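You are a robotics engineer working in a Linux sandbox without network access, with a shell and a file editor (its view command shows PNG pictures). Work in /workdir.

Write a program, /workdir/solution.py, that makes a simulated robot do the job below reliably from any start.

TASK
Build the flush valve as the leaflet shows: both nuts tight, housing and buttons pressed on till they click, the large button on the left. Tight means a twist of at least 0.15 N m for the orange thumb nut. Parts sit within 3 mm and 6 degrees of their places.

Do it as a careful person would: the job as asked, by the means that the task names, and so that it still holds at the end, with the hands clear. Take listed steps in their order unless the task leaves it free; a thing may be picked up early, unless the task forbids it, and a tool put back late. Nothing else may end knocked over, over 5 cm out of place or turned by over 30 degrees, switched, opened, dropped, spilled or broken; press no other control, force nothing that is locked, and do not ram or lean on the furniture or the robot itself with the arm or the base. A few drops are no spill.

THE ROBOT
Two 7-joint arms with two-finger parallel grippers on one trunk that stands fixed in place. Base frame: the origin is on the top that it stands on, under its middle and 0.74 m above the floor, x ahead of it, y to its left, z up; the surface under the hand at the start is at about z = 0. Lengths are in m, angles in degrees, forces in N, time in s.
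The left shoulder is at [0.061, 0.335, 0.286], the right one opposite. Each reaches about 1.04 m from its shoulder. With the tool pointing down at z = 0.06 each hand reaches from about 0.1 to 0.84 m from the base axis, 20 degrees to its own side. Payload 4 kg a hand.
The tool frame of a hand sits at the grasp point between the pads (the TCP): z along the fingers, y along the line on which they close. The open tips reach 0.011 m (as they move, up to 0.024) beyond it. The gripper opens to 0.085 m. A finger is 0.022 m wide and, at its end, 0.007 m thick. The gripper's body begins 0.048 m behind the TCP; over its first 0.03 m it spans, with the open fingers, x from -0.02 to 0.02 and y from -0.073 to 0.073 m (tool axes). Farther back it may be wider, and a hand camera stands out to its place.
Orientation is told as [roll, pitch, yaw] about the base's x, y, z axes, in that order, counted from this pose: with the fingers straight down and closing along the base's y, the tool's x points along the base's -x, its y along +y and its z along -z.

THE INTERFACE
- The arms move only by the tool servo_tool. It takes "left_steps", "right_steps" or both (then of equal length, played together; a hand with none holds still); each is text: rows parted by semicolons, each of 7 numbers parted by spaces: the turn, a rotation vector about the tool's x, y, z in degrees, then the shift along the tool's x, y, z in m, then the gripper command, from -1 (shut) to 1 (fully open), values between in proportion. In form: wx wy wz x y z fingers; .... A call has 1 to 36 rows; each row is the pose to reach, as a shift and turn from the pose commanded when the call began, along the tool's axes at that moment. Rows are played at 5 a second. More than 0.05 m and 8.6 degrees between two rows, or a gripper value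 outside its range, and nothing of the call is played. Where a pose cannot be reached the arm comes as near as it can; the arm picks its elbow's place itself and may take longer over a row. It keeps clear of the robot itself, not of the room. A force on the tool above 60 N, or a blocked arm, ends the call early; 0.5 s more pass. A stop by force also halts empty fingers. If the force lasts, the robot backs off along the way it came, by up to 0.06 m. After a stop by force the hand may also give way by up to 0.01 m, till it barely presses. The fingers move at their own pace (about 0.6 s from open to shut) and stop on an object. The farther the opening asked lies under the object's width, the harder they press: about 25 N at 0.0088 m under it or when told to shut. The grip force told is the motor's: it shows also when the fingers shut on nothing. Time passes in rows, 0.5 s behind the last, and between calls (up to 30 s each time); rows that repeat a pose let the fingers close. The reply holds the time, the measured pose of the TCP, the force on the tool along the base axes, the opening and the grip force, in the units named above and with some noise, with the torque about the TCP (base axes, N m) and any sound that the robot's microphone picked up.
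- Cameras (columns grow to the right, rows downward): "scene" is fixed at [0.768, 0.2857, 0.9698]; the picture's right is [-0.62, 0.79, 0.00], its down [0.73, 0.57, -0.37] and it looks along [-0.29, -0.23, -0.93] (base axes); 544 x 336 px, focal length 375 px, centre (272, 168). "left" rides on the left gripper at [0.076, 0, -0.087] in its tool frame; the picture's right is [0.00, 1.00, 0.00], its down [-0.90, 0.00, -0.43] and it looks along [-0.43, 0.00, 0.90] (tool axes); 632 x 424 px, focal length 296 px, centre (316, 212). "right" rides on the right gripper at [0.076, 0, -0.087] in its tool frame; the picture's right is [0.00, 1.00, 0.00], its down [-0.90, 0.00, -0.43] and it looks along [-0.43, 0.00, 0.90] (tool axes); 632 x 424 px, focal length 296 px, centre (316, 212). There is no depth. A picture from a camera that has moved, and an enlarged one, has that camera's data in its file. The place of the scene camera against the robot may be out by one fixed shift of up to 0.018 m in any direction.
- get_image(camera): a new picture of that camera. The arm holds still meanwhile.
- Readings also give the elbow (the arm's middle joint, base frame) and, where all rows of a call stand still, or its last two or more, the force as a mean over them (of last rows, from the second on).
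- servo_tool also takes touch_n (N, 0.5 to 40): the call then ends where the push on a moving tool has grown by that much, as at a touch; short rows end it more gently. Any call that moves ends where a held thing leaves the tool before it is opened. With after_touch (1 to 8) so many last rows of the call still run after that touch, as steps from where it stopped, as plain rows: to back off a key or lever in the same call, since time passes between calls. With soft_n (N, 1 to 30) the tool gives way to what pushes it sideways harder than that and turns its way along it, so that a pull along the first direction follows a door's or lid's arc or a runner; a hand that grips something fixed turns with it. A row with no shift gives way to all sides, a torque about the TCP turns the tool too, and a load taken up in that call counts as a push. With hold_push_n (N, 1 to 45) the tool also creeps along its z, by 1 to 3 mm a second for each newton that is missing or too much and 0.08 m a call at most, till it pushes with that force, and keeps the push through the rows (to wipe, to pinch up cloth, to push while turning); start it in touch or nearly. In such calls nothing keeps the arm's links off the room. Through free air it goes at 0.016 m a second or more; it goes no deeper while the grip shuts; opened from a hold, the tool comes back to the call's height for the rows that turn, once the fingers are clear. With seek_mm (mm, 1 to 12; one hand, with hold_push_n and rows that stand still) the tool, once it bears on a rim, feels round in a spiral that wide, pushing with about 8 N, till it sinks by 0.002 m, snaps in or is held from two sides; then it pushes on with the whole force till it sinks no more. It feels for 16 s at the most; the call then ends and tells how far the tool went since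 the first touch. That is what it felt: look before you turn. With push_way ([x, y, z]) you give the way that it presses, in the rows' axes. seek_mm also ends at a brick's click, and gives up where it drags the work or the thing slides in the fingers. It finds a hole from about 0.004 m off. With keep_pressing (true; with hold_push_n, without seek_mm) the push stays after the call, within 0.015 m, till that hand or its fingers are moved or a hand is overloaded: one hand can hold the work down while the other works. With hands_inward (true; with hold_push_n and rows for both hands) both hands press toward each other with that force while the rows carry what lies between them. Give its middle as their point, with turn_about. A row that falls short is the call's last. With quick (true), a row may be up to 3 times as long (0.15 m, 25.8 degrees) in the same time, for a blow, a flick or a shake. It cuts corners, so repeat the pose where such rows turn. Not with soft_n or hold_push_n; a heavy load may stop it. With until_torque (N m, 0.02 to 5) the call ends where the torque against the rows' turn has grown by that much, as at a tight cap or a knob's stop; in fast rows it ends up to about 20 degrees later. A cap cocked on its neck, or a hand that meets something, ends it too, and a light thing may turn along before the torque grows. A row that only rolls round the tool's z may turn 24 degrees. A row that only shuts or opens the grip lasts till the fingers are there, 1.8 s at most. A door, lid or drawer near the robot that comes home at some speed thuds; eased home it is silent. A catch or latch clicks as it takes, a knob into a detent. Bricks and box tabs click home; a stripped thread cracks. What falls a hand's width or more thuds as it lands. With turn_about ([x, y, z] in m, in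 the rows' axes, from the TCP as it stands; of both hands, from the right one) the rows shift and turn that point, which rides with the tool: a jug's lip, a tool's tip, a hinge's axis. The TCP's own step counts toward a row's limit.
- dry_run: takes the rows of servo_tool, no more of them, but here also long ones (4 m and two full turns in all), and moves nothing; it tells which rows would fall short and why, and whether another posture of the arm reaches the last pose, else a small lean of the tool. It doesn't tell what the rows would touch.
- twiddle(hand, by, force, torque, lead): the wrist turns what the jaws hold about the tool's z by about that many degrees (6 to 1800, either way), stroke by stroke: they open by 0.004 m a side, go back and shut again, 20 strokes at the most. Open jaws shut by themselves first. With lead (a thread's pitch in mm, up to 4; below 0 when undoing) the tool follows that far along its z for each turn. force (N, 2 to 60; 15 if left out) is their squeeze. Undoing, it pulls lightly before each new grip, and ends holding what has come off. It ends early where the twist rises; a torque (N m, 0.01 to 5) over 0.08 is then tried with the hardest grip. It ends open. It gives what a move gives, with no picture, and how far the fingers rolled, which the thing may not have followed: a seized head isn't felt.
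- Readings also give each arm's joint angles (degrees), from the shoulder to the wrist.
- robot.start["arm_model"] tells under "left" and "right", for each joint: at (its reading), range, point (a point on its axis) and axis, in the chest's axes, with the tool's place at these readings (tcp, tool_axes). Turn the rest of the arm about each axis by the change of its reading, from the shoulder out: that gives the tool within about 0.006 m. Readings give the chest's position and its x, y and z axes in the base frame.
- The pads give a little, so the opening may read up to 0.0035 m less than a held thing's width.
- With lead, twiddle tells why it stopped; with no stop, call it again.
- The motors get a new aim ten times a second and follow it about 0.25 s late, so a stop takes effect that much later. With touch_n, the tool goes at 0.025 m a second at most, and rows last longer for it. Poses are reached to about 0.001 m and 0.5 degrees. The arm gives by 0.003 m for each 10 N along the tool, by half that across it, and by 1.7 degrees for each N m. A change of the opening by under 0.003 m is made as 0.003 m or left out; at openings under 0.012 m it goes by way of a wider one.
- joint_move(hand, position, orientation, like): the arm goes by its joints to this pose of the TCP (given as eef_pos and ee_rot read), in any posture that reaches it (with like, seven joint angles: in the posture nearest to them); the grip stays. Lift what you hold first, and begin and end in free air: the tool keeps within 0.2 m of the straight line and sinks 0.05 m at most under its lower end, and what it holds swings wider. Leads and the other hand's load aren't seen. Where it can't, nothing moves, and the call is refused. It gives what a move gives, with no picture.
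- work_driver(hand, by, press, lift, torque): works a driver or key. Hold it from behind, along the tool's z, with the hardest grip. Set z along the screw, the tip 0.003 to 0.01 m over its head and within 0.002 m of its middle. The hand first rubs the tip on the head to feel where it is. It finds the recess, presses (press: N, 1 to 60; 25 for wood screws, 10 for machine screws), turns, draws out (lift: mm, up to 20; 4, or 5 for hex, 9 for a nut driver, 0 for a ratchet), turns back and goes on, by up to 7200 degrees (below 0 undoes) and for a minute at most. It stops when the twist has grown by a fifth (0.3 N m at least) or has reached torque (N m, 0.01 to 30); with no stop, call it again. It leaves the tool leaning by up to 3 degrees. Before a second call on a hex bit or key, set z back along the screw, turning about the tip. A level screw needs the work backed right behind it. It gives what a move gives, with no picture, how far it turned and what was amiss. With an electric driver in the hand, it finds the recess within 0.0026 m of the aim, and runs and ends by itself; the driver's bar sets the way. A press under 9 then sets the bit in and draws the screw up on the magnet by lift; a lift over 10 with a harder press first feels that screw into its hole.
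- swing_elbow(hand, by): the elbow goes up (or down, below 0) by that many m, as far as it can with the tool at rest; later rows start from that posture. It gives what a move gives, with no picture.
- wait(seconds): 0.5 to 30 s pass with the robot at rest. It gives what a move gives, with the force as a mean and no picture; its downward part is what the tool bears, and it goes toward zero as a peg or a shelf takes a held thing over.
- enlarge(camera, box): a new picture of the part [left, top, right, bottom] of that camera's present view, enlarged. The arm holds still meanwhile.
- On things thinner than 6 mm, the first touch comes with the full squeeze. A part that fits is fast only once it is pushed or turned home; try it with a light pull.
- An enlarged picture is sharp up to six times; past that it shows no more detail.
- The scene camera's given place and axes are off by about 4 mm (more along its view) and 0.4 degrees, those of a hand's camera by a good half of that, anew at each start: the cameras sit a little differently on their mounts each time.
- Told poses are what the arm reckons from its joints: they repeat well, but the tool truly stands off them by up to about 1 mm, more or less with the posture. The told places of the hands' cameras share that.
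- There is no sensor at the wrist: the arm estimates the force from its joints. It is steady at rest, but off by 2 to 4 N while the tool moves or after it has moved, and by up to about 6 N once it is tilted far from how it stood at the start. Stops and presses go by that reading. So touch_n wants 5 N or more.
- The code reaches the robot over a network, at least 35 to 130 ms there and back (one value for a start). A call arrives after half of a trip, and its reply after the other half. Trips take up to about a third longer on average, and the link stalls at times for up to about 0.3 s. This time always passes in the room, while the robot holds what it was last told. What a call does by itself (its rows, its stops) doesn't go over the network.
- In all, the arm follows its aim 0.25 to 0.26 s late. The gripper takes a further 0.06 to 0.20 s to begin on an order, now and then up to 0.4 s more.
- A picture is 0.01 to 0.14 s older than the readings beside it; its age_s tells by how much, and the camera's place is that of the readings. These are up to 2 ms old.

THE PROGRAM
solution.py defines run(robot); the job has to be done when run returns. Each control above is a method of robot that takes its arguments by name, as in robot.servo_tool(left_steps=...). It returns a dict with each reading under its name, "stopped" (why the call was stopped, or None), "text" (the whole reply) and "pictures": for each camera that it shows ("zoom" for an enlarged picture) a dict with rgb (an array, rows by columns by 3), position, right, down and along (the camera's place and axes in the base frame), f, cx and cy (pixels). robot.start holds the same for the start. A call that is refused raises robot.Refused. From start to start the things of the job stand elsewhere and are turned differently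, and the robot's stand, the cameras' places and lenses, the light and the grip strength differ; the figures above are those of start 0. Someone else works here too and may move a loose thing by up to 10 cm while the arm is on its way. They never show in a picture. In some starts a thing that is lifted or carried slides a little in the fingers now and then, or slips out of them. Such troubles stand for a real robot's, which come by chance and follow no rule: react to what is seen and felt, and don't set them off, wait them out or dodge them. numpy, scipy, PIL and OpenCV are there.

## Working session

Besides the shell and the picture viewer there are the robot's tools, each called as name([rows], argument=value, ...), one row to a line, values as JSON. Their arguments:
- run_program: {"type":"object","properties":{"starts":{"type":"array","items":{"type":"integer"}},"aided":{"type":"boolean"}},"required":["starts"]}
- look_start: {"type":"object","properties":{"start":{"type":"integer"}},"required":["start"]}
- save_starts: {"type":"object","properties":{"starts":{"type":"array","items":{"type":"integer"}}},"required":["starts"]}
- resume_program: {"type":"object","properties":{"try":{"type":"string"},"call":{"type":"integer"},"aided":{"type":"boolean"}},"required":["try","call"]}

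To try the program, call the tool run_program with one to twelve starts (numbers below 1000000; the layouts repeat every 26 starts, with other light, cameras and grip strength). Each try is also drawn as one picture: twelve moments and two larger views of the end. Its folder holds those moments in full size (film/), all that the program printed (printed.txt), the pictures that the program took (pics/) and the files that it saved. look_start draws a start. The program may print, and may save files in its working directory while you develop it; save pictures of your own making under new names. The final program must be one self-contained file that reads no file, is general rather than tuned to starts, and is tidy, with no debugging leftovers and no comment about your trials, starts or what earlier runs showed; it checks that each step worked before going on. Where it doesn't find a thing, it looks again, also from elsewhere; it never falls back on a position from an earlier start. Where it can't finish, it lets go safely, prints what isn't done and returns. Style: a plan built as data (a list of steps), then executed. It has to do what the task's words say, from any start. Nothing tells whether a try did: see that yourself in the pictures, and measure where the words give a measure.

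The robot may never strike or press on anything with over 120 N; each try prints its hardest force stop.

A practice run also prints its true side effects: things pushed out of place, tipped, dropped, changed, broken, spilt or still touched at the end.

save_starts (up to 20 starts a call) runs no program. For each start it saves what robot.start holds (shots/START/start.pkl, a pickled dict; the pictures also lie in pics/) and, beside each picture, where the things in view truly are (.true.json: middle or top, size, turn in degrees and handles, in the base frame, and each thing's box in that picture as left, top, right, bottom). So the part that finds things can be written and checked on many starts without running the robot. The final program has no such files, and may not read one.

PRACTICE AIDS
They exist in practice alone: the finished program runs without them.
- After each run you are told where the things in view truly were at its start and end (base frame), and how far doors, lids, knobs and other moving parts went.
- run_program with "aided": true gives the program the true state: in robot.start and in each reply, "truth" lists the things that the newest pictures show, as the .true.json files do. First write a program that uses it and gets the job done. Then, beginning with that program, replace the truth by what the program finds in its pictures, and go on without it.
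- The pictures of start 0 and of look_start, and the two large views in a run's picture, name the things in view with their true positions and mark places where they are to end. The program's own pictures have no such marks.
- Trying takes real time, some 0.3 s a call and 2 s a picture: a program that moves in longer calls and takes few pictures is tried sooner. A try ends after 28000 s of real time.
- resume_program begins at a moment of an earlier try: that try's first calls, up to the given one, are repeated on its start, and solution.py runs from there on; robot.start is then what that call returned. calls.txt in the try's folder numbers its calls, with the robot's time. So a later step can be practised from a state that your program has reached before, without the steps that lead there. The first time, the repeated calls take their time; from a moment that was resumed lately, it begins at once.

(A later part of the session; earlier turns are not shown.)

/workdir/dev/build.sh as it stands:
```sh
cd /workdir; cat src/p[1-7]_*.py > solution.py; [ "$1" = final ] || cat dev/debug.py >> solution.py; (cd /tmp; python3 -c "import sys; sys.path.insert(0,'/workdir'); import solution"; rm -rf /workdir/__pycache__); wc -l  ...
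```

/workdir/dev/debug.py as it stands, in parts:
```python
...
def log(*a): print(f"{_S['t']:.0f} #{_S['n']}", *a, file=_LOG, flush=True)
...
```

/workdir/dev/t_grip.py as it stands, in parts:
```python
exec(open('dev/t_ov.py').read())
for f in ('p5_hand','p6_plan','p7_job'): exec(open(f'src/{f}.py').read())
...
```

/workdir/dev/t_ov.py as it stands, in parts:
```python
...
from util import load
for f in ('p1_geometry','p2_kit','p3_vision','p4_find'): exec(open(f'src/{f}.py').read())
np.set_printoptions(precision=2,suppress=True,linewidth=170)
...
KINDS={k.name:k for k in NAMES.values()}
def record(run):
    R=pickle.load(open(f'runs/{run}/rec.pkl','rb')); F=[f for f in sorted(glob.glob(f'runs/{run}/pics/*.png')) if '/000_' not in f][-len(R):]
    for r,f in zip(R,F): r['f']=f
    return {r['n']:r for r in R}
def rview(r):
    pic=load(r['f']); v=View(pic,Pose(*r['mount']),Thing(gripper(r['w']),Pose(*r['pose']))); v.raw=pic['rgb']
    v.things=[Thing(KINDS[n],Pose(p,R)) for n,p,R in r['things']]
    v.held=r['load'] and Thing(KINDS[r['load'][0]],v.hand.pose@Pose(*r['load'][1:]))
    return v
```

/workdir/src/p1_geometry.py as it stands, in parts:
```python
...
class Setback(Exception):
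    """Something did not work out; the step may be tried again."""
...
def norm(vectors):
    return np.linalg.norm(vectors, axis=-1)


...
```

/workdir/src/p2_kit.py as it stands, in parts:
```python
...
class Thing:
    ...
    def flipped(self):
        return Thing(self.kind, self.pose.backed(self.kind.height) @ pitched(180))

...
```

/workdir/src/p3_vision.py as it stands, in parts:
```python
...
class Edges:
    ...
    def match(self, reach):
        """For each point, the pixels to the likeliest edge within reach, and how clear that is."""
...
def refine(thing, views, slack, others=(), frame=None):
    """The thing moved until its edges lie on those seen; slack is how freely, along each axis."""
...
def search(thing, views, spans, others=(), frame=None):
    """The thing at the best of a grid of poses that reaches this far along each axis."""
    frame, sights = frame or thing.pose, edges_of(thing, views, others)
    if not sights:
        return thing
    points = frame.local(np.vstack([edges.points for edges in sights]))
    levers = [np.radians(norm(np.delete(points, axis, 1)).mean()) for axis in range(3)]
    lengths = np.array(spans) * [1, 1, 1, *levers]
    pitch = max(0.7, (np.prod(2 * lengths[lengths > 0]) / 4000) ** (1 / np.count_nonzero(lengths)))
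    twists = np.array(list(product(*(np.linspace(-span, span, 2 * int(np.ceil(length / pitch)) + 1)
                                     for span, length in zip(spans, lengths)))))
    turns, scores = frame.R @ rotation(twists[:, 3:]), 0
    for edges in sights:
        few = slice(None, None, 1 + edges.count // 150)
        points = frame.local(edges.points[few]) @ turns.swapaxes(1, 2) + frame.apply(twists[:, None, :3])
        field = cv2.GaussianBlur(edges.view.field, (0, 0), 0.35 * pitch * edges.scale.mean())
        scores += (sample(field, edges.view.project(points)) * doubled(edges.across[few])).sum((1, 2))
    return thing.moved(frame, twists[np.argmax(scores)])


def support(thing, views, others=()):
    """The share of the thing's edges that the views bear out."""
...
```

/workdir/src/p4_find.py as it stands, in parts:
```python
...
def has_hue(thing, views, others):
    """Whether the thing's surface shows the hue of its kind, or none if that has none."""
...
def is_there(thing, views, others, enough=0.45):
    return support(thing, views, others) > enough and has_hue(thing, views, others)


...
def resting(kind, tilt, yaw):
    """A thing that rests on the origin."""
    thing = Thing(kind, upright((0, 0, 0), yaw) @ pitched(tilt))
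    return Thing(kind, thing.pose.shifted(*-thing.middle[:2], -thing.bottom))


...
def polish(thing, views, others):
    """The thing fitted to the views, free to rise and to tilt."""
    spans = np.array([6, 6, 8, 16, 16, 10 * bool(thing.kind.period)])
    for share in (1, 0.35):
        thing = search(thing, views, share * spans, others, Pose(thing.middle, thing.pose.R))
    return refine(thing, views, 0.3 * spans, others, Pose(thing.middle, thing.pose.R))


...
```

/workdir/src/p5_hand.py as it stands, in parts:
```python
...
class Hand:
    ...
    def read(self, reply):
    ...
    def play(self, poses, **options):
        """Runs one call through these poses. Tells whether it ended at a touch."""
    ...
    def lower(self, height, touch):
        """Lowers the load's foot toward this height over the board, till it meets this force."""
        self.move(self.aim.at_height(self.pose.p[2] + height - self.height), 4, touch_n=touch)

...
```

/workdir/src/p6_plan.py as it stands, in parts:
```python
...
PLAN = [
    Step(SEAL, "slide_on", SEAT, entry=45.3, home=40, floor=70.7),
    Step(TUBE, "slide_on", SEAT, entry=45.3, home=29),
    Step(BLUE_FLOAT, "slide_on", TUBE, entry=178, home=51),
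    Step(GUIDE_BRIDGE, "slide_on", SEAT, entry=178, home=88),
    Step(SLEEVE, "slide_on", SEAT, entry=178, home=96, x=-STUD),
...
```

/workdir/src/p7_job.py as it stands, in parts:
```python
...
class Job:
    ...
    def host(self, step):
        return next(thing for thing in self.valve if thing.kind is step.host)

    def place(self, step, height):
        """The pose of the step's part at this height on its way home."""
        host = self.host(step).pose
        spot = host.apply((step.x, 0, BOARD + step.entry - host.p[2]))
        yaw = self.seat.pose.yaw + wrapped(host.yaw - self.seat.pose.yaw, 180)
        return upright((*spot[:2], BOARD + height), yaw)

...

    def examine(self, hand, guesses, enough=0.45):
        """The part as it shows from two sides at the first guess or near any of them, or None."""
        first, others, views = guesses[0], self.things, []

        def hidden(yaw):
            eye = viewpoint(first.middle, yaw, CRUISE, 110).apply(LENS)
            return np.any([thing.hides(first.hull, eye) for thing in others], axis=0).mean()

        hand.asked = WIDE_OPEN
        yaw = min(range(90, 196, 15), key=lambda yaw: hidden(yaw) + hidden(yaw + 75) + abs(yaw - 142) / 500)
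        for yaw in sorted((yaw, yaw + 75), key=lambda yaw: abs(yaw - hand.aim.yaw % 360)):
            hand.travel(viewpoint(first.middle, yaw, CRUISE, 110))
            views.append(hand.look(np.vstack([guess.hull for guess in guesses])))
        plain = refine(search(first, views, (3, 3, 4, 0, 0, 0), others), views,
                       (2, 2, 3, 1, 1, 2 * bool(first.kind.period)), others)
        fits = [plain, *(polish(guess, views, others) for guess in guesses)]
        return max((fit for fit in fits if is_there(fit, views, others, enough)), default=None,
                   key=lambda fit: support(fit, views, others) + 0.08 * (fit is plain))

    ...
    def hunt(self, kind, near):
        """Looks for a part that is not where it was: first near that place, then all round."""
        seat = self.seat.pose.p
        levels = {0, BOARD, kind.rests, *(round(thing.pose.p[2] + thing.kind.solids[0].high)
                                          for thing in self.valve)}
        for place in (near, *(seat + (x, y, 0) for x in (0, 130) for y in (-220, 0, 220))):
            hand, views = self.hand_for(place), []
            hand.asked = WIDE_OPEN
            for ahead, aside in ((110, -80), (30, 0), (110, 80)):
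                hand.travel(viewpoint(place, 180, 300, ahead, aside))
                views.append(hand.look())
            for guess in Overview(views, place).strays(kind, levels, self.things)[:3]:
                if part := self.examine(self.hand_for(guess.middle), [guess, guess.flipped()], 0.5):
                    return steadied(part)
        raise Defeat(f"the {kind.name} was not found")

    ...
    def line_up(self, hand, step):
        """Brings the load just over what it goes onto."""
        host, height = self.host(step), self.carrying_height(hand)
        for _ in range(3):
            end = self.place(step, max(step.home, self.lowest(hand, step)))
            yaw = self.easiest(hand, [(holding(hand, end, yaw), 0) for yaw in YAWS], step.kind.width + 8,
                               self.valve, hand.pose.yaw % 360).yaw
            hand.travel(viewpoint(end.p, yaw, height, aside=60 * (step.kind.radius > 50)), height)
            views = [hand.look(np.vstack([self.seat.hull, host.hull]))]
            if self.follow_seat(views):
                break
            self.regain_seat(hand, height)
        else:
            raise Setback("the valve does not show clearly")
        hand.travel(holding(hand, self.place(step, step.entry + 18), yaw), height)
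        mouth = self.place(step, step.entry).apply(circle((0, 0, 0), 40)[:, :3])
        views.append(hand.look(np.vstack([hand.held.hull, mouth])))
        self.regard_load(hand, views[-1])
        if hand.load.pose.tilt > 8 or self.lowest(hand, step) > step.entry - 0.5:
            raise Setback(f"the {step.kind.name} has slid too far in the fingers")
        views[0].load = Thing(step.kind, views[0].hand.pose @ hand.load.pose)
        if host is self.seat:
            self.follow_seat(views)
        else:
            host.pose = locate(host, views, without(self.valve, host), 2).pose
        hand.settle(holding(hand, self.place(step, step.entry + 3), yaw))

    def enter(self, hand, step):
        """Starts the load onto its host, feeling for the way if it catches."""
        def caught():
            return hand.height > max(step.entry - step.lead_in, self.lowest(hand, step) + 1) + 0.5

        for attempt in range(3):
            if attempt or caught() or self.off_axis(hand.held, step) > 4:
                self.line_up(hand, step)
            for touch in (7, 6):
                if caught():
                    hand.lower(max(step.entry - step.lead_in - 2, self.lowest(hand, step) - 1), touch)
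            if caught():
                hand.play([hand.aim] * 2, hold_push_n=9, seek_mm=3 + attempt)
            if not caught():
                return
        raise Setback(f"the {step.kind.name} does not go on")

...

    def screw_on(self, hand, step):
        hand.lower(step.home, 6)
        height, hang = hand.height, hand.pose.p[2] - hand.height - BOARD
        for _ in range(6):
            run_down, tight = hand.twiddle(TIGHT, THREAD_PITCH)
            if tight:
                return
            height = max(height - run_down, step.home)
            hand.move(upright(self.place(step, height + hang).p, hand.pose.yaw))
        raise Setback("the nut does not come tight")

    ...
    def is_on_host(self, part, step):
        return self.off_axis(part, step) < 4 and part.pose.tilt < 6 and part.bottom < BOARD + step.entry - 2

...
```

run_program(starts=[57,58,60,61], aided=true)

```text
start 57: the program crashed; ended at 248 s after 156 calls; force stops 0; side effects: none; picture: runs/024_start57/film.png
truly, at the start (base frame, m): red valve seal middle [0.545, -0.18, 0.022], turned 90.0 degrees; grey overflow tube middle [0.375, -0.18, 0.085], turned 90.0 degrees; large blue float middle [0.46, -0.18, 0.025], turned 90.0 degrees; small green float middle [0.55, 0.105, 0.022], turned 90.0 degrees; yellow guide bridge middle [0.505, -0.297, 0.022], turned 180.0 degrees; black top bridge middle [0.505, 0.24, 0.03], turned 180.0 degrees; white spacer sleeve middle [0.375, -0.26, 0.04], turned 90.0 degrees; white spacer sleeve middle [0.375, -0.325, 0.04], turned 90.0 degrees; orange thumb nut middle [0.475, 0.1, 0.018], turned 90.0 degrees; orange thumb nut middle [0.475, 0.162, 0.018], turned 90.0 degrees; white button housing middle [0.38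, 0.115, 0.024], turned 90.0 degrees; large chrome button middle [0.375, 0.193, 0.021], turned 90.0 degrees; small chrome button middle [0.375, 0.251, 0.021], turned 90.0 degrees; valve seat middle [0.46, -0.035, 0.099], turned 90.0 degrees; valve leaflet middle [0.178, 0.056, 0.133], turned 94.0 degrees; flush valve kit board middle [0.46, -0.035, 0.012], turned 90.0 degrees
truly, at the end (base frame, m): red valve seal middle [0.46, -0.035, 0.054], turned 136.0 degrees; grey overflow tube middle [0.46, -0.034, 0.114], turned 134.0 degrees; large blue float middle [0.46, -0.034, 0.076], turned 118.0 degrees; small green float middle [0.55, 0.105, 0.022], turned 90.0 degrees; yellow guide bridge middle [0.46, -0.035, 0.102], turned -90.0 degrees; black top bridge middle [0.505, 0.24, 0.03], turned 180.0 degrees; white spacer sleeve middle [0.375, -0.26, 0.04], turned 90.0 degrees; white spacer sleeve middle [0.375, -0.325, 0.04], turned 90.0 degrees; orange thumb nut middle [0.475, 0.1, 0.018], turned 90.0 degrees; orange thumb nut middle [0.475, 0.162, 0.018], turned 90.0 degrees; white button housing middle [0.38, 0.115, 0.024], turned 90.0 degrees; large chrome button middle [0.375, 0.193, 0.021], turned 90.0 degrees; small chrome button middle [0.375, 0.251, 0.021], turned 90.0 degrees; valve seat middle [0.46, -0.035, 0.099], turned 90.0 degrees; flush valve kit board middle [0.46, -0.035, 0.012], turned 90.0 degrees; orange towel middle [0.258, 0.419, 0.023], its own corners [[0.282, 0.464, 0.003], [0.149, 0.535, 0.011], [0.145, 0.469, 0.025], [0.395, 0.408, 0.003]], 26% lying open
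Trying again: the large float is not where it was.
Traceback (most recent call last):
  File "solution.py", line 1410, in run
    _run(_Robot(robot))
    ~~~~^^^^^^^^^^^^^^^
  File "solution.py", line 1336, in run
    job.carry_out(step)
    ~~~~~~~~~~~~~^^^^^^
  File "solution.py", line 1319, in carry_out
    part = self.fit(hand, part, step)
  File "solution.py", line 1376, in f
    try: r = g(*a, **k)
             ~^^^^^^^^^
  File "solution.py", line 1293, in fit
    part = self.inspect(hand, step)
  File "solution.py", line 1376, in f
    try: r = g(*a, **k)
             ~^^^^^^^^^
  File "solution.py", line 1057, in inspect
    return self.examine(hand, [Thing(step.kind, self.place(step, height))
           ~~~~~~~~~~~~^^^^^^^^^^^^^^^^^^^^^^^^^^^^^^^^^^^^^^^^^^^^^^^^^^
  File "solution.py", line 1376, in f
    try: r = g(*a, **k)
             ~^^^^^^^^^
  File "solution.py", line 1051, in examine
    fits = [plain, *(polish(guess, views, others) for guess in guesses)]
           ^^^^^^^^^^^^^^^^^^^^^^^^^^^^^^^^^^^^^^^^^^^^^^^^^^^^^^^^^^^^^
  File "solution.py", line 1051, in <genexpr>
    fits = [plain, *(polish(guess, views, others) for guess in guesses)]
                     ~~~~~~^^^^^^^^^^^^^^^^^^^^^^
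  File "solution.py", line 679, in polish
    thing = search(thing, views, share * spans, others, Pose(thing.middle, thing.pose.R))
  File "solution.py", line 486, in search
    scores += (sample(field, edges.view.project(points)) * doubled(edges.across[few])).sum((1, 2))
               ~~~~~~^^^^^^^^^^^^^^^^^^^^^^^^^^^^^^^^^^^
  File "solution.py", line 378, in sample
    return cv2.remap(image, pixels[..., 0], pixels[..., 1], cv2.INTER_LINEAR,
           ~~~~~~~~~^^^^^^^^^^^^^^^^^^^^^^^^^^^^^^^^^^^^^^^^^^^^^^^^^^^^^^^^^
cv2.error: OpenCV(4.12.0) /io/opencv/modules/imgproc/src/imgwarp.cpp:1713: error: (-215:Assertion failed) dst.cols < SHRT_MAX && dst.rows < SHRT_MAX && src.cols < SHRT_MAX && src.rows < SHRT_MAX in function 'remap'

start 58: the program crashed; ended at 229 s after 140 calls; force stops 0; side effects: none; picture: runs/024_start58/film.png
truly, at the start (base frame, m): red valve seal middle [0.545, -0.18, 0.022], turned 90.0 degrees; grey overflow tube middle [0.375, -0.18, 0.085], turned 90.0 degrees; large blue float middle [0.46, -0.18, 0.025], turned 90.0 degrees; small green float middle [0.55, 0.105, 0.022], turned 90.0 degrees; yellow guide bridge middle [0.505, -0.297, 0.022], turned 180.0 degrees; black top bridge middle [0.505, 0.24, 0.03], turned 180.0 degrees; white spacer sleeve middle [0.375, -0.26, 0.04], turned 90.0 degrees; white spacer sleeve middle [0.375, -0.325, 0.04], turned 90.0 degrees; orange thumb nut middle [0.475, 0.1, 0.018], turned 90.0 degrees; orange thumb nut middle [0.475, 0.162, 0.018], turned 90.0 degrees; white button housing middle [0.38, 0.115, 0.024], turned 90.0 degrees; large chrome button middle [0.375, 0.193, 0.021], turned 90.0 degrees; small chrome button middle [0.375, 0.251, 0.021], turned 90.0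 degrees; valve seat middle [0.46, -0.035, 0.099], turned 90.0 degrees; valve leaflet middle [0.174, 0.035, 0.133], turned 90.0 degrees; flush valve kit board middle [0.46, -0.035, 0.012], turned 90.0 degrees
truly, at the end (base frame, m): red valve seal middle [0.46, -0.035, 0.054], turned 45.0 degrees; grey overflow tube middle [0.461, -0.035, 0.114], turned 130.0 degrees; large blue float middle [0.461, -0.035, 0.076], turned 91.0 degrees; small green float middle [0.55, 0.105, 0.022], turned 90.0 degrees; yellow guide bridge middle [0.46, -0.035, 0.102], turned -90.0 degrees; black top bridge middle [0.505, 0.24, 0.03], turned 180.0 degrees; white spacer sleeve middle [0.375, -0.26, 0.04], turned 90.0 degrees; white spacer sleeve middle [0.375, -0.325, 0.04], turned 90.0 degrees; orange thumb nut middle [0.475, 0.1, 0.018], turned 90.0 degrees; orange thumb nut middle [0.475, 0.162, 0.018], turned 90.0 degrees; white button housing middle [0.38, 0.115, 0.024], turned 90.0 degrees; large chrome button middle [0.375, 0.193, 0.021], turned 90.0 degrees; small chrome button middle [0.375, 0.251, 0.021], turned 90.0 degrees; valve seat middle [0.46, -0.035, 0.099], turned 90.0 degrees; flush valve kit board middle [0.46, -0.035, 0.012], turned 90.0 degrees; valve leaflet middle [0.174, 0.035, 0.133], turned 90.0 degrees
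Traceback (most recent call last):
  File "solution.py", line 1410, in run
    _run(_Robot(robot))
    ~~~~^^^^^^^^^^^^^^^
  File "solution.py", line 1336, in run
    job.carry_out(step)
    ~~~~~~~~~~~~~^^^^^^
  File "solution.py", line 1319, in carry_out
    part = self.fit(hand, part, step)
  File "solution.py", line 1376, in f
    try: r = g(*a, **k)
             ~^^^^^^^^^
  File "solution.py", line 1293, in fit
    part = self.inspect(hand, step)
  File "solution.py", line 1376, in f
    try: r = g(*a, **k)
             ~^^^^^^^^^
  File "solution.py", line 1057, in inspect
    return self.examine(hand, [Thing(step.kind, self.place(step, height))
           ~~~~~~~~~~~~^^^^^^^^^^^^^^^^^^^^^^^^^^^^^^^^^^^^^^^^^^^^^^^^^^
  File "solution.py", line 1376, in f
    try: r = g(*a, **k)
             ~^^^^^^^^^
  File "solution.py", line 1051, in examine
    fits = [plain, *(polish(guess, views, others) for guess in guesses)]
           ^^^^^^^^^^^^^^^^^^^^^^^^^^^^^^^^^^^^^^^^^^^^^^^^^^^^^^^^^^^^^
  File "solution.py", line 1051, in <genexpr>
    fits = [plain, *(polish(guess, views, others) for guess in guesses)]
                     ~~~~~~^^^^^^^^^^^^^^^^^^^^^^
  File "solution.py", line 679, in polish
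    thing = search(thing, views, share * spans, others, Pose(thing.middle, thing.pose.R))
  File "solution.py", line 486, in search
    scores += (sample(field, edges.view.project(points)) * doubled(edges.across[few])).sum((1, 2))
               ~~~~~~^^^^^^^^^^^^^^^^^^^^^^^^^^^^^^^^^^^
  File "solution.py", line 378, in sample
    return cv2.remap(image, pixels[..., 0], pixels[..., 1], cv2.INTER_LINEAR,
           ~~~~~~~~~^^^^^^^^^^^^^^^^^^^^^^^^^^^^^^^^^^^^^^^^^^^^^^^^^^^^^^^^^
cv2.error: OpenCV(4.12.0) /io/opencv/modules/imgproc/src/imgwarp.cpp:1713: error: (-215:Assertion failed) dst.cols < SHRT_MAX && dst.rows < SHRT_MAX && src.cols < SHRT_MAX && src.rows < SHRT_MAX in function 'remap'

start 60: the program crashed; ended at 215 s after 141 calls; force stops 0; side effects: none; picture: runs/024_start60/film.png
truly, at the start (base frame, m): red valve seal middle [0.545, -0.18, 0.022], turned 90.0 degrees; grey overflow tube middle [0.375, -0.18, 0.085], turned 90.0 degrees; large blue float middle [0.46, -0.18, 0.025], turned 90.0 degrees; small green float middle [0.55, 0.105, 0.022], turned 90.0 degrees; yellow guide bridge middle [0.505, -0.297, 0.022], turned 180.0 degrees; black top bridge middle [0.505, 0.24, 0.03], turned -180.0 degrees; white spacer sleeve middle [0.375, -0.26, 0.04], turned 90.0 degrees; white spacer sleeve middle [0.375, -0.325, 0.04], turned 90.0 degrees; orange thumb nut middle [0.475, 0.1, 0.018], turned 90.0 degrees; orange thumb nut middle [0.475, 0.162, 0.018], turned 90.0 degrees; white button housing middle [0.38, 0.115, 0.024], turned 90.0 degrees; large chrome button middle [0.375, 0.193, 0.021], turned 90.0 degrees; small chrome button middle [0.375, 0.251, 0.021], turned 90.0 degrees; valve seat middle [0.46, -0.035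, 0.099], turned 90.0 degrees; valve leaflet middle [0.189, -0.071, 0.133], turned 90.0 degrees; flush valve kit board middle [0.46, -0.035, 0.012], turned 90.0 degrees
truly, at the end (base frame, m): red valve seal middle [0.459, -0.035, 0.054], turned 42.0 degrees; grey overflow tube middle [0.461, -0.035, 0.114], turned 135.0 degrees; large blue float middle [0.461, -0.036, 0.076], turned 90.0 degrees; small green float middle [0.55, 0.105, 0.022], turned 90.0 degrees; yellow guide bridge middle [0.46, -0.036, 0.102], turned -91.0 degrees; black top bridge middle [0.505, 0.24, 0.03], turned -180.0 degrees; white spacer sleeve middle [0.375, -0.26, 0.04], turned 90.0 degrees; white spacer sleeve middle [0.375, -0.325, 0.04], turned 90.0 degrees; orange thumb nut middle [0.475, 0.1, 0.018], turned 90.0 degrees; orange thumb nut middle [0.475, 0.162, 0.018], turned 90.0 degrees; white button housing middle [0.38, 0.115, 0.024], turned 90.0 degrees; large chrome button middle [0.375, 0.193, 0.021], turned 90.0 degrees; small chrome button middle [0.375, 0.251, 0.021], turned 90.0 degrees; valve seat middle [0.46, -0.035, 0.099], turned 90.0 degrees; flush valve kit board middle [0.46, -0.035, 0.012], turned 90.0 degrees; valve leaflet middle [0.189, -0.071, 0.133], turned 90.0 degrees
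Traceback (most recent call last):
  File "solution.py", line 1410, in run
    _run(_Robot(robot))
    ~~~~^^^^^^^^^^^^^^^
  File "solution.py", line 1336, in run
    job.carry_out(step)
    ~~~~~~~~~~~~~^^^^^^
  File "solution.py", line 1319, in carry_out
    part = self.fit(hand, part, step)
  File "solution.py", line 1376, in f
    try: r = g(*a, **k)
             ~^^^^^^^^^
  File "solution.py", line 1293, in fit
    part = self.inspect(hand, step)
  File "solution.py", line 1376, in f
    try: r = g(*a, **k)
             ~^^^^^^^^^
  File "solution.py", line 1057, in inspect
    return self.examine(hand, [Thing(step.kind, self.place(step, height))
           ~~~~~~~~~~~~^^^^^^^^^^^^^^^^^^^^^^^^^^^^^^^^^^^^^^^^^^^^^^^^^^
  File "solution.py", line 1376, in f
    try: r = g(*a, **k)
             ~^^^^^^^^^
  File "solution.py", line 1051, in examine
    fits = [plain, *(polish(guess, views, others) for guess in guesses)]
           ^^^^^^^^^^^^^^^^^^^^^^^^^^^^^^^^^^^^^^^^^^^^^^^^^^^^^^^^^^^^^
  File "solution.py", line 1051, in <genexpr>
    fits = [plain, *(polish(guess, views, others) for guess in guesses)]
                     ~~~~~~^^^^^^^^^^^^^^^^^^^^^^
  File "solution.py", line 679, in polish
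    thing = search(thing, views, share * spans, others, Pose(thing.middle, thing.pose.R))
  File "solution.py", line 486, in search
    scores += (sample(field, edges.view.project(points)) * doubled(edges.across[few])).sum((1, 2))
               ~~~~~~^^^^^^^^^^^^^^^^^^^^^^^^^^^^^^^^^^^
  File "solution.py", line 378, in sample
    return cv2.remap(image, pixels[..., 0], pixels[..., 1], cv2.INTER_LINEAR,
           ~~~~~~~~~^^^^^^^^^^^^^^^^^^^^^^^^^^^^^^^^^^^^^^^^^^^^^^^^^^^^^^^^^
cv2.error: OpenCV(4.12.0) /io/opencv/modules/imgproc/src/imgwarp.cpp:1713: error: (-215:Assertion failed) dst.cols < SHRT_MAX && dst.rows < SHRT_MAX && src.cols < SHRT_MAX && src.rows < SHRT_MAX in function 'remap'

start 61: the program crashed; ended at 229 s after 143 calls; force stops 0; side effects: none; picture: runs/024_start61/film.png
truly, at the start (base frame, m): red valve seal middle [0.545, -0.08, 0.022], turned 90.0 degrees; grey overflow tube middle [0.375, -0.08, 0.085], turned 90.0 degrees; large blue float middle [0.46, -0.08, 0.025], turned 90.0 degrees; small green float middle [0.55, 0.205, 0.022], turned 90.0 degrees; yellow guide bridge middle [0.505, -0.197, 0.022], turned 180.0 degrees; black top bridge middle [0.505, 0.34, 0.03], turned -180.0 degrees; white spacer sleeve middle [0.375, -0.16, 0.04], turned 90.0 degrees; white spacer sleeve middle [0.375, -0.225, 0.04], turned 90.0 degrees; orange thumb nut middle [0.475, 0.2, 0.018], turned 90.0 degrees; orange thumb nut middle [0.475, 0.262, 0.018], turned 90.0 degrees; white button housing middle [0.38, 0.215, 0.024], turned 90.0 degrees; large chrome button middle [0.375, 0.293, 0.021], turned 90.0 degrees; small chrome button middle [0.375, 0.351, 0.021], turned 90.0 degrees; valve seat middle [0.46, 0.065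, 0.099], turned 90.0 degrees; flush valve kit board middle [0.46, 0.065, 0.012], turned 90.0 degrees; orange towel middle [0.258, 0.52, 0.023], its own corners [[0.282, 0.564, 0.003], [0.149, 0.635, 0.011], [0.145, 0.569, 0.025], [0.395, 0.508, 0.003]], 26% lying open
truly, at the end (base frame, m): red valve seal middle [0.459, 0.065, 0.054], turned 46.0 degrees; grey overflow tube middle [0.461, 0.065, 0.114], turned 45.0 degrees; large blue float middle [0.461, 0.065, 0.076], turned 90.0 degrees; small green float middle [0.55, 0.205, 0.022], turned 90.0 degrees; yellow guide bridge middle [0.46, 0.066, 0.178], turned -90.0 degrees; black top bridge middle [0.505, 0.34, 0.03], turned 180.0 degrees; white spacer sleeve middle [0.375, -0.16, 0.04], turned 90.0 degrees; white spacer sleeve middle [0.375, -0.225, 0.04], turned 90.0 degrees; orange thumb nut middle [0.475, 0.2, 0.018], turned 90.0 degrees; orange thumb nut middle [0.475, 0.262, 0.018], turned 90.0 degrees; white button housing middle [0.38, 0.215, 0.024], turned 90.0 degrees; large chrome button middle [0.375, 0.293, 0.021], turned 90.0 degrees; small chrome button middle [0.375, 0.351, 0.021], turned 90.0 degrees; valve seat middle [0.46, 0.065, 0.099], turned 90.0 degrees; flush valve kit board middle [0.46, 0.065, 0.012], turned 90.0 degrees; valve leaflet middle [0.171, 0.038, 0.133], turned 89.0 degrees
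Trying again: the guide bridge sticks on its way down.
Traceback (most recent call last):
  File "solution.py", line 1410, in run
    _run(_Robot(robot))
    ~~~~^^^^^^^^^^^^^^^
  File "solution.py", line 1336, in run
    job.carry_out(step)
    ~~~~~~~~~~~~~^^^^^^
  File "solution.py", line 1316, in carry_out
    part = self.next_part(step, hand and hand.pose.p)
  File "solution.py", line 1270, in next_part
    if part := self.inspect(self.hand_for(near), step):
               ~~~~~~~~~~~~^^^^^^^^^^^^^^^^^^^^^^^^^^^
  File "solution.py", line 1376, in f
    try: r = g(*a, **k)
             ~^^^^^^^^^
  File "solution.py", line 1057, in inspect
    return self.examine(hand, [Thing(step.kind, self.place(step, height))
           ~~~~~~~~~~~~^^^^^^^^^^^^^^^^^^^^^^^^^^^^^^^^^^^^^^^^^^^^^^^^^^
  File "solution.py", line 1376, in f
    try: r = g(*a, **k)
             ~^^^^^^^^^
  File "solution.py", line 1051, in examine
    fits = [plain, *(polish(guess, views, others) for guess in guesses)]
           ^^^^^^^^^^^^^^^^^^^^^^^^^^^^^^^^^^^^^^^^^^^^^^^^^^^^^^^^^^^^^
  File "solution.py", line 1051, in <genexpr>
    fits = [plain, *(polish(guess, views, others) for guess in guesses)]
                     ~~~~~~^^^^^^^^^^^^^^^^^^^^^^
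  File "solution.py", line 679, in polish
    thing = search(thing, views, share * spans, others, Pose(thing.middle, thing.pose.R))
  File "solution.py", line 486, in search
    scores += (sample(field, edges.view.project(points)) * doubled(edges.across[few])).sum((1, 2))
               ~~~~~~^^^^^^^^^^^^^^^^^^^^^^^^^^^^^^^^^^^
  File "solution.py", line 378, in sample
    return cv2.remap(image, pixels[..., 0], pixels[..., 1], cv2.INTER_LINEAR,
           ~~~~~~~~~^^^^^^^^^^^^^^^^^^^^^^^^^^^^^^^^^^^^^^^^^^^^^^^^^^^^^^^^^
cv2.error: OpenCV(4.12.0) /io/opencv/modules/imgproc/src/imgwarp.cpp:1713: error: (-215:Assertion failed) dst.cols < SHRT_MAX && dst.rows < SHRT_MAX && src.cols < SHRT_MAX && src.rows < SHRT_MAX in function 'remap'
```

```bash
cd /workdir; grep -v "    see" runs/024_start61/log.txt | tail -32 | cut -c1-260; echo; grep -v "    see" runs/024_start57/log.txt | grep -A12 "not where" | cut -c1-200 | head -30; grep inspect runs/024_*/log.txt | grep -v '!' | cut -c1-120
```

```text
154 #93      servo_tool 10 [458.5 -81.2  42.2] F [-0.6  0.5  2.3]   
156 #95   grip large float yaw 135 [ -0.   -0.4 -32.4]
158 #97   load large float moved [ 0.1 -0.1 -0.7] 0.4 true [-0.  -0.9  0.3] 0 w 51.9
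162 #100     seat True 0.88 [459.1  64.    9.4] 89.93
165 #103   load large float moved [ 0.2  0.1 -0.7] 0.6 true [ 0.4 -1.   0.9] 1 w 51.9
167 #105   lined yaw 135 [460.   64.5] off [0.4 0.8]
169 #106      servo_tool 7 [460.2  65.  210.6] F [-1.6  0.   2.8]   
169 #106   lower large float to 168.0 got 167.5
173 #107      servo_tool 8 [460.   64.5 144.4] F [ 0.3 -0.7  2.3]   
173 #107   lower large float to 101.9 got 101.3
180 #114   examine large float at [460.1  64.4  59.7] tilt 0.4 err [-0.8 -0.6 -1.3] truetilt 0
180 #114   inspect large float [-0.1  0.2 -1.3  0.1 -0.4  0. ]
180 #114 DONE large float
180 #114   chose [ 503.6 -197.4   35.2] yaw 180 tilt 0 lean 0 crowd 0.0
202 #121      servo_tool 10 [ 503.6 -198.2   35.5] F [-0.3  0.7  2.4]   
204 #123   grip guide bridge yaw -180 [ -0.3  -1.1 -17.9]
205 #125   load guide bridge moved [ 0.2 -0.1 -0.7] 0.0 true [-1.   0.2 -0. ] 1 w 44.0
211 #128     seat True 0.79 [459.   64.5   9.4] 90.02
213 #131   load guide bridge moved [ 0.6 -0.  -1. ] 0.1 true [-0.3  0.6 -0.1] 1 w 44.0
213 #131     seat True 0.75 [459.1  64.4   9.4] 89.92
214 #132   lined yaw -90 [459.1  64.4] off [0.1 0.4]
216 #133      servo_tool 7 [458.8  65.2 197. ] F [-0.7  0.9  1.7]   
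216 #133   lower guide bridge to 168.0 got 168.1
218 #134      servo_tool 8 [459.   65.  192.2] F [-1.1 -0.8  2.4] the force on the tool changed   
218 #134   lower guide bridge to 116.1 got 163.3
219 #135      servo_tool 10 [459.   65.  192.2] F [-1.1 -1.2  2.3] the force on the tool changed   
219 #135   lower guide bridge to 116.1 got 163.3
220 #136      servo_tool 12 [459.   65.  192.2] F [-0.9 -1.4  2.1] the force on the tool changed   
220 #136   lower guide bridge to 116.1 got 163.3
220 #136   ! fit Setback('the guide bridge sticks on its way down')
229 #143   ! examine error("OpenCV(4.12.0) /io/opencv/modules/imgproc/src/imgwarp.cpp:1713: error: (-215:Assertion failed) dst.cols < SHRT_MAX && dst.rows < SHRT_MAX && src.cols < SHRT_MAX && src.rows < SHRT_MAX in function 'remap'\n")
229 #143   ! inspect error("OpenCV(4.12.0) /io/opencv/modules/imgproc/src/imgwarp.cpp:1713: error: (-215:Assertion failed) dst.cols < SHRT_MAX && dst.rows < SHRT_MAX && src.cols < SHRT_MAX && src.rows < SHRT_MAX in function 'remap'\n")

151 #90   ! take_hold Setback('the large float is not where it was')
151 #90   ! fit Setback('the large float is not where it was')
169 #102   examine large float at [ 410.3 -219.     9.3] tilt 0.6 err [-0.7  0.2 -0.7] truetilt 0
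169 #102 HUNTED large float at [ 410.3 -218.8   10. ] tilt 0.0 err [-0.7  0.2  0. ] truetilt 0
169 #102   chose [ 410.3 -218.8   41.4] yaw 195 tilt 0 lean 0 crowd 0.0
181 #109      servo_tool 10 [ 411.  -219.    40.8] F [ 0.7 -0.5  1. ]   
183 #111   grip large float yaw -165 [  0.7   0.1 -32.7]
184 #113   load large float moved [ 0.4  0.2 -0.3] 0.4 true [ 0.5 -0.3  0. ] 0 w 52.3
187 #116     seat True 0.88 [459.8 -35.3   9.4] 89.97
189 #119   load large float moved [ 0.8  0.3 -0.5] 0.5 true [-0.2  0.1  0.1] 0 w 52.3
190 #120   lined yaw -135 [459.4 -34.8] off [-0.2  0.1]
192 #121      servo_tool 7 [459.8 -33.5 211. ] F [-1.5 -2.2  0.9]   
192 #121   lower large float to 168.0 got 167.8
196 #122      servo_tool 8 [460.4 -33.3 144.8] F [ 0.1 -0.2  0.8]   
runs/024_start57/log.txt:109 #58   inspect seal [-0.1 -1.1  0.4  0.7 -0.2  0. ]
runs/024_start57/log.txt:141 #85   inspect overflow tube [ 0.8  0.4  0.   0.2 -0.  -0. ]
runs/024_start57/log.txt:203 #129   inspect large float [ 0.5  0.4  0.1 -0.1  0.2 -0. ]
runs/024_start58/log.txt:110 #58   inspect seal [-0.6  0.3 -0.5  0.6 -0.7 -0. ]
runs/024_start58/log.txt:142 #85   inspect overflow tube [ 0.6 -0.3  0.   0.1 -0.1 -0. ]
runs/024_start58/log.txt:179 #112   inspect large float [-0.  -0.2 -1.2  0.1  0.5  0. ]
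runs/024_start60/log.txt:103 #58   inspect seal [-0.3  0.4  1.   1.1 -0.6  0. ]
runs/024_start60/log.txt:134 #86   inspect overflow tube [-0.3 -0.3  0.2 -0.  -0.1 -0. ]
runs/024_start60/log.txt:168 #113   inspect large float [-0.2 -0.6 -1.   0.3  0.1 -0. ]
runs/024_start61/log.txt:107 #59   inspect seal [-1.   0.6 -1.   1.3  0.5 -0. ]
runs/024_start61/log.txt:141 #86   inspect overflow tube [ 0.7 -0.6 -0.5  0.2 -0.   0. ]
runs/024_start61/log.txt:180 #114   inspect large float [-0.1  0.2 -1.3  0.1 -0.4  0. ]
```

```bash
cd /workdir; python3 - <<'EOF'
import re
s=open('src/p3_vision.py').read()
old=s[s.index("    lengths = np.array(spans)"):s.index("    turns, scores = frame.R")]
new='''    lengths, pitch = np.array(spans) * [1, 1, 1, *levers], 0.7
    while np.prod(counts := 2 * np.ceil(lengths / pitch).astype(int) + 1) > 10000:
        pitch *= 1.1
    twists = np.array(list(product(*(np.linspace(-span, span, count) for span, count in zip(spans, counts)))))
'''
s=s.replace(old,new); open('src/p3_vision.py','w').write(s)
s=open('src/p4_find.py').read()
s=s.replace("-thing.bottom))","-thing.bottom if tilt else 0))"); open('src/p4_find.py','w').write(s)
s=open('src/p6_plan.py').read()
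s=s.replace("floor=70.7","floor=69.7"); open('src/p6_plan.py','w').write(s)
s=open('src/p7_job.py').read()
old=s[s.index("    def enter(self"):s.index("    def screw_on(self")]
new='''    def ease_down(self, hand, step, height, reach):
        """Lowers the load toward this height, feeling round if it catches. Tells whether it got there."""
        lowest = self.lowest(hand, step)
        enough = max(height, lowest + 1) + 1.5
        for touch in (7, 8):
            if hand.height > enough:
                hand.lower(max(height - 4, lowest), touch)
        if hand.height > enough:
            hand.play([hand.aim] * 2, hold_push_n=9, seek_mm=reach)
        return hand.height < enough

    def enter(self, hand, step):
        """Starts the load onto its host."""
        for reach in (3, 4, 5):
            if reach > 3 or not self.is_on_host(hand.held, step):
                self.line_up(hand, step)
            if self.ease_down(hand, step, step.entry - step.lead_in, reach):
                return
        raise Setback(f"the {step.kind.name} does not go on")

    def slide_on(self, hand, step):
        """Lowers the part till it rests, or as far as the hand can follow it."""
        if not any(self.ease_down(hand, step, step.home, reach) for reach in (2, 2, 3)):
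            raise Setback(f"the {step.kind.name} sticks on its way down")

'''
s=s.replace(old,new).replace("self.lowest(hand, step) > step.entry - 0.5","self.lowest(hand, step) > step.entry - 1.5")
open('src/p7_job.py','w').write(s)
EOF
sh dev/build.sh
cat > dev/t_ins.py <<'EOF'
exec(open('dev/t_ov.py').read())
import re
for f in ('p5_hand','p6_plan','p7_job'): exec(open(f'src/{f}.py').read())
for run in sys.argv[1:]:
    R=record(run); ns=sorted(R)
    for l in open(f'runs/{run}/log.txt'):
        m=re.match(r'\d+ #(\d+)   inspect ([a-z ]+) ',l)
        if not m: continue
        n=int(m[1]); i=ns.index(n); V=[rview(R[k]) for k in ns[i-1:i+1]]; T=V[0].things
        j=Job.__new__(Job); j.seat=T[0]; kind=KINDS[m[2].strip()]
        nf=1
        while nf<len(T) and norm((T[nf].pose.p-T[0].pose.p)[:2])<60 and T[nf].pose.p[2]>30: nf+=1
        j.fitted=dict(zip(PLAN,T[1:nf])); st=PLAN[nf-1]
        if st.kind is not kind: print('skip',kind.name); continue
        G=[Thing(st.kind,j.place(st,h)) for h in np.arange(st.home,st.entry+8,13)]; t0=time.time()
        plain=refine(search(G[0],V,(3,3,4,0,0,0),T),V,(2,2,3,1,1,2*bool(kind.period)),T)
        fits=[plain]+[polish(g,V,T) for g in G]
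        print(run[-2:],kind.name[:12].ljust(12),f'{time.time()-t0:.1f}s',' | '.join(f'{support(f,V,T):.2f}{"" if has_hue(f,V,T) else "x"} {f.pose.p[2]-10-st.home:.0f} {f.pose.tilt:.0f}' for f in fits))
EOF
python3 dev/t_ins.py 022_start52 022_start54
```

```text
1408 solution.py
52 seal         1.2s 0.90 1 1 | 0.90 1 1 | 0.89 2 2
52 overflow tub 1.2s 0.75 0 0 | 0.75 0 0 | 0.75 0 0
52 large float  3.7s 0.82 -1 0 | 0.82 -1 0 | 0.81 -1 0 | 0.39 11 18 | 0.32 32 17 | 0.21 41 20 | 0.18x 56 13 | 0.19x 73 1 | 0.15x 101 29 | 0.16x 93 21 | 0.14x 114 24 | 0.17x 129 15
52 guide bridge 2.5s 0.86 -1 1 | 0.85 -1 1 | 0.51 1 13 | 0.53 10 11 | 0.30 27 23 | 0.20 41 26 | 0.26x 72 16 | 0.29x 80 18 | 0.28x 80 18
52 spacer sleev 2.4s 0.83 1 0 | 0.84 1 0 | 0.83 1 0 | 0.32 39 21 | 0.34 40 25 | 0.24 60 9 | 0.24 60 9 | 0.19 67 5
52 spacer sleev 2.5s 0.86 -0 0 | 0.86 -0 0 | 0.87 0 0 | 0.35 18 10 | 0.22 38 20 | 0.27 46 20 | 0.23 59 7 | 0.16 69 11
52 small float  2.8s 0.85 0 1 | 0.84 0 1 | 0.85 0 1 | 0.47 22 21 | 0.41 27 22 | 0.22x 56 30 | 0.21x 56 22 | 0.20x 85 15
52 top bridge   1.7s 0.75 -1 0 | 0.75 -1 0 | 0.49 0 12 | 0.37 14 7
52 thumb nut    0.5s 0.79 -0 0 | 0.78 -0 2 | 0.48 3 22
52 thumb nut    0.4s 0.70 -0 1 | 0.72 -0 2 | 0.48 2 17
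52 button housi 1.1s 0.70 -0 1 | 0.70 -0 1 | 0.41 9 21
52 large button 0.8s 0.80 -1 1 | 0.79 -1 1 | 0.82 -1 1
52 small button 0.6s 0.81 -1 0 | 0.81 -1 1 | 0.81 -1 1
54 seal         0.8s 0.91 -1 1 | 0.90 -1 2 | 0.91 -1 2
54 overflow tub 0.9s 0.85 -0 0 | 0.85 -1 0 | 0.85 -0 0
54 large float  2.6s 0.86 -1 0 | 0.85 -1 0 | 0.86 -1 0 | 0.42 15 20 | 0.38 28 18 | 0.27 42 19 | 0.13x 55 30 | 0.13x 89 33 | 0.21x 101 17 | 0.22x 101 17 | 0.23x 111 13 | 0.16x 120 15
54 guide bridge 2.7s 0.89 -1 0 | 0.89 -1 0 | 0.57 2 16 | 0.48 14 7 | 0.42 28 26 | 0.15 39 35 | 0.25x 70 15 | 0.23x 75 35 | 0.23 81 6
54 spacer sleev 2.5s 0.89 -1 0 | 0.88 -1 0 | 0.89 -1 0 | 0.37 38 20 | 0.38 38 20 | 0.28 58 5 | 0.29 58 5 | 0.28 85 13
54 spacer sleev 3.4s 0.88 -1 0 | 0.88 -1 0 | 0.88 -1 0 | 0.42 14 4 | 0.29 33 15 | 0.26 58 6 | 0.26 58 6 | 0.26 86 23
54 small float  2.9s 0.86 -0 1 | 0.86 -0 1 | 0.86 -0 1 | 0.43 13 7 | 0.37 28 22 | 0.24x 57 15 | 0.25x 58 22 | 0.19x 67 10
54 top bridge   1.8s 0.78 -1 0 | 0.77 -1 1 | 0.53 1 7 | 0.38 17 22
54 thumb nut    0.4s 0.73 -0 1 | 0.72 -0 2 | 0.44 1 17
54 thumb nut    0.4s 0.75 -1 0 | 0.75 -0 2 | 0.39 2 22
54 button housi 1.2s 0.76 -0 0 | 0.77 -0 0 | 0.77 -0 0
54 large button 0.7s 0.84 -0 0 | 0.84 -0 0 | 0.84 -0 0
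54 small button 0.5s 0.80 0 0 | 0.80 0 0 | 0.80 0 0
```

```bash
cd /workdir; python3 - <<'EOF'
s=open('src/p7_job.py').read()
s=s.replace("def examine(self, hand, guesses, enough=0.45):","def examine(self, hand, guesses):").replace("is_there(fit, views, others, enough)","is_there(fit, views, others, 0.52)").replace("[guess, guess.flipped()], 0.5)","[guess, guess.flipped()])")
open('src/p7_job.py','w').write(s)
EOF
sh dev/build.sh
```

```text
1408 solution.py
```

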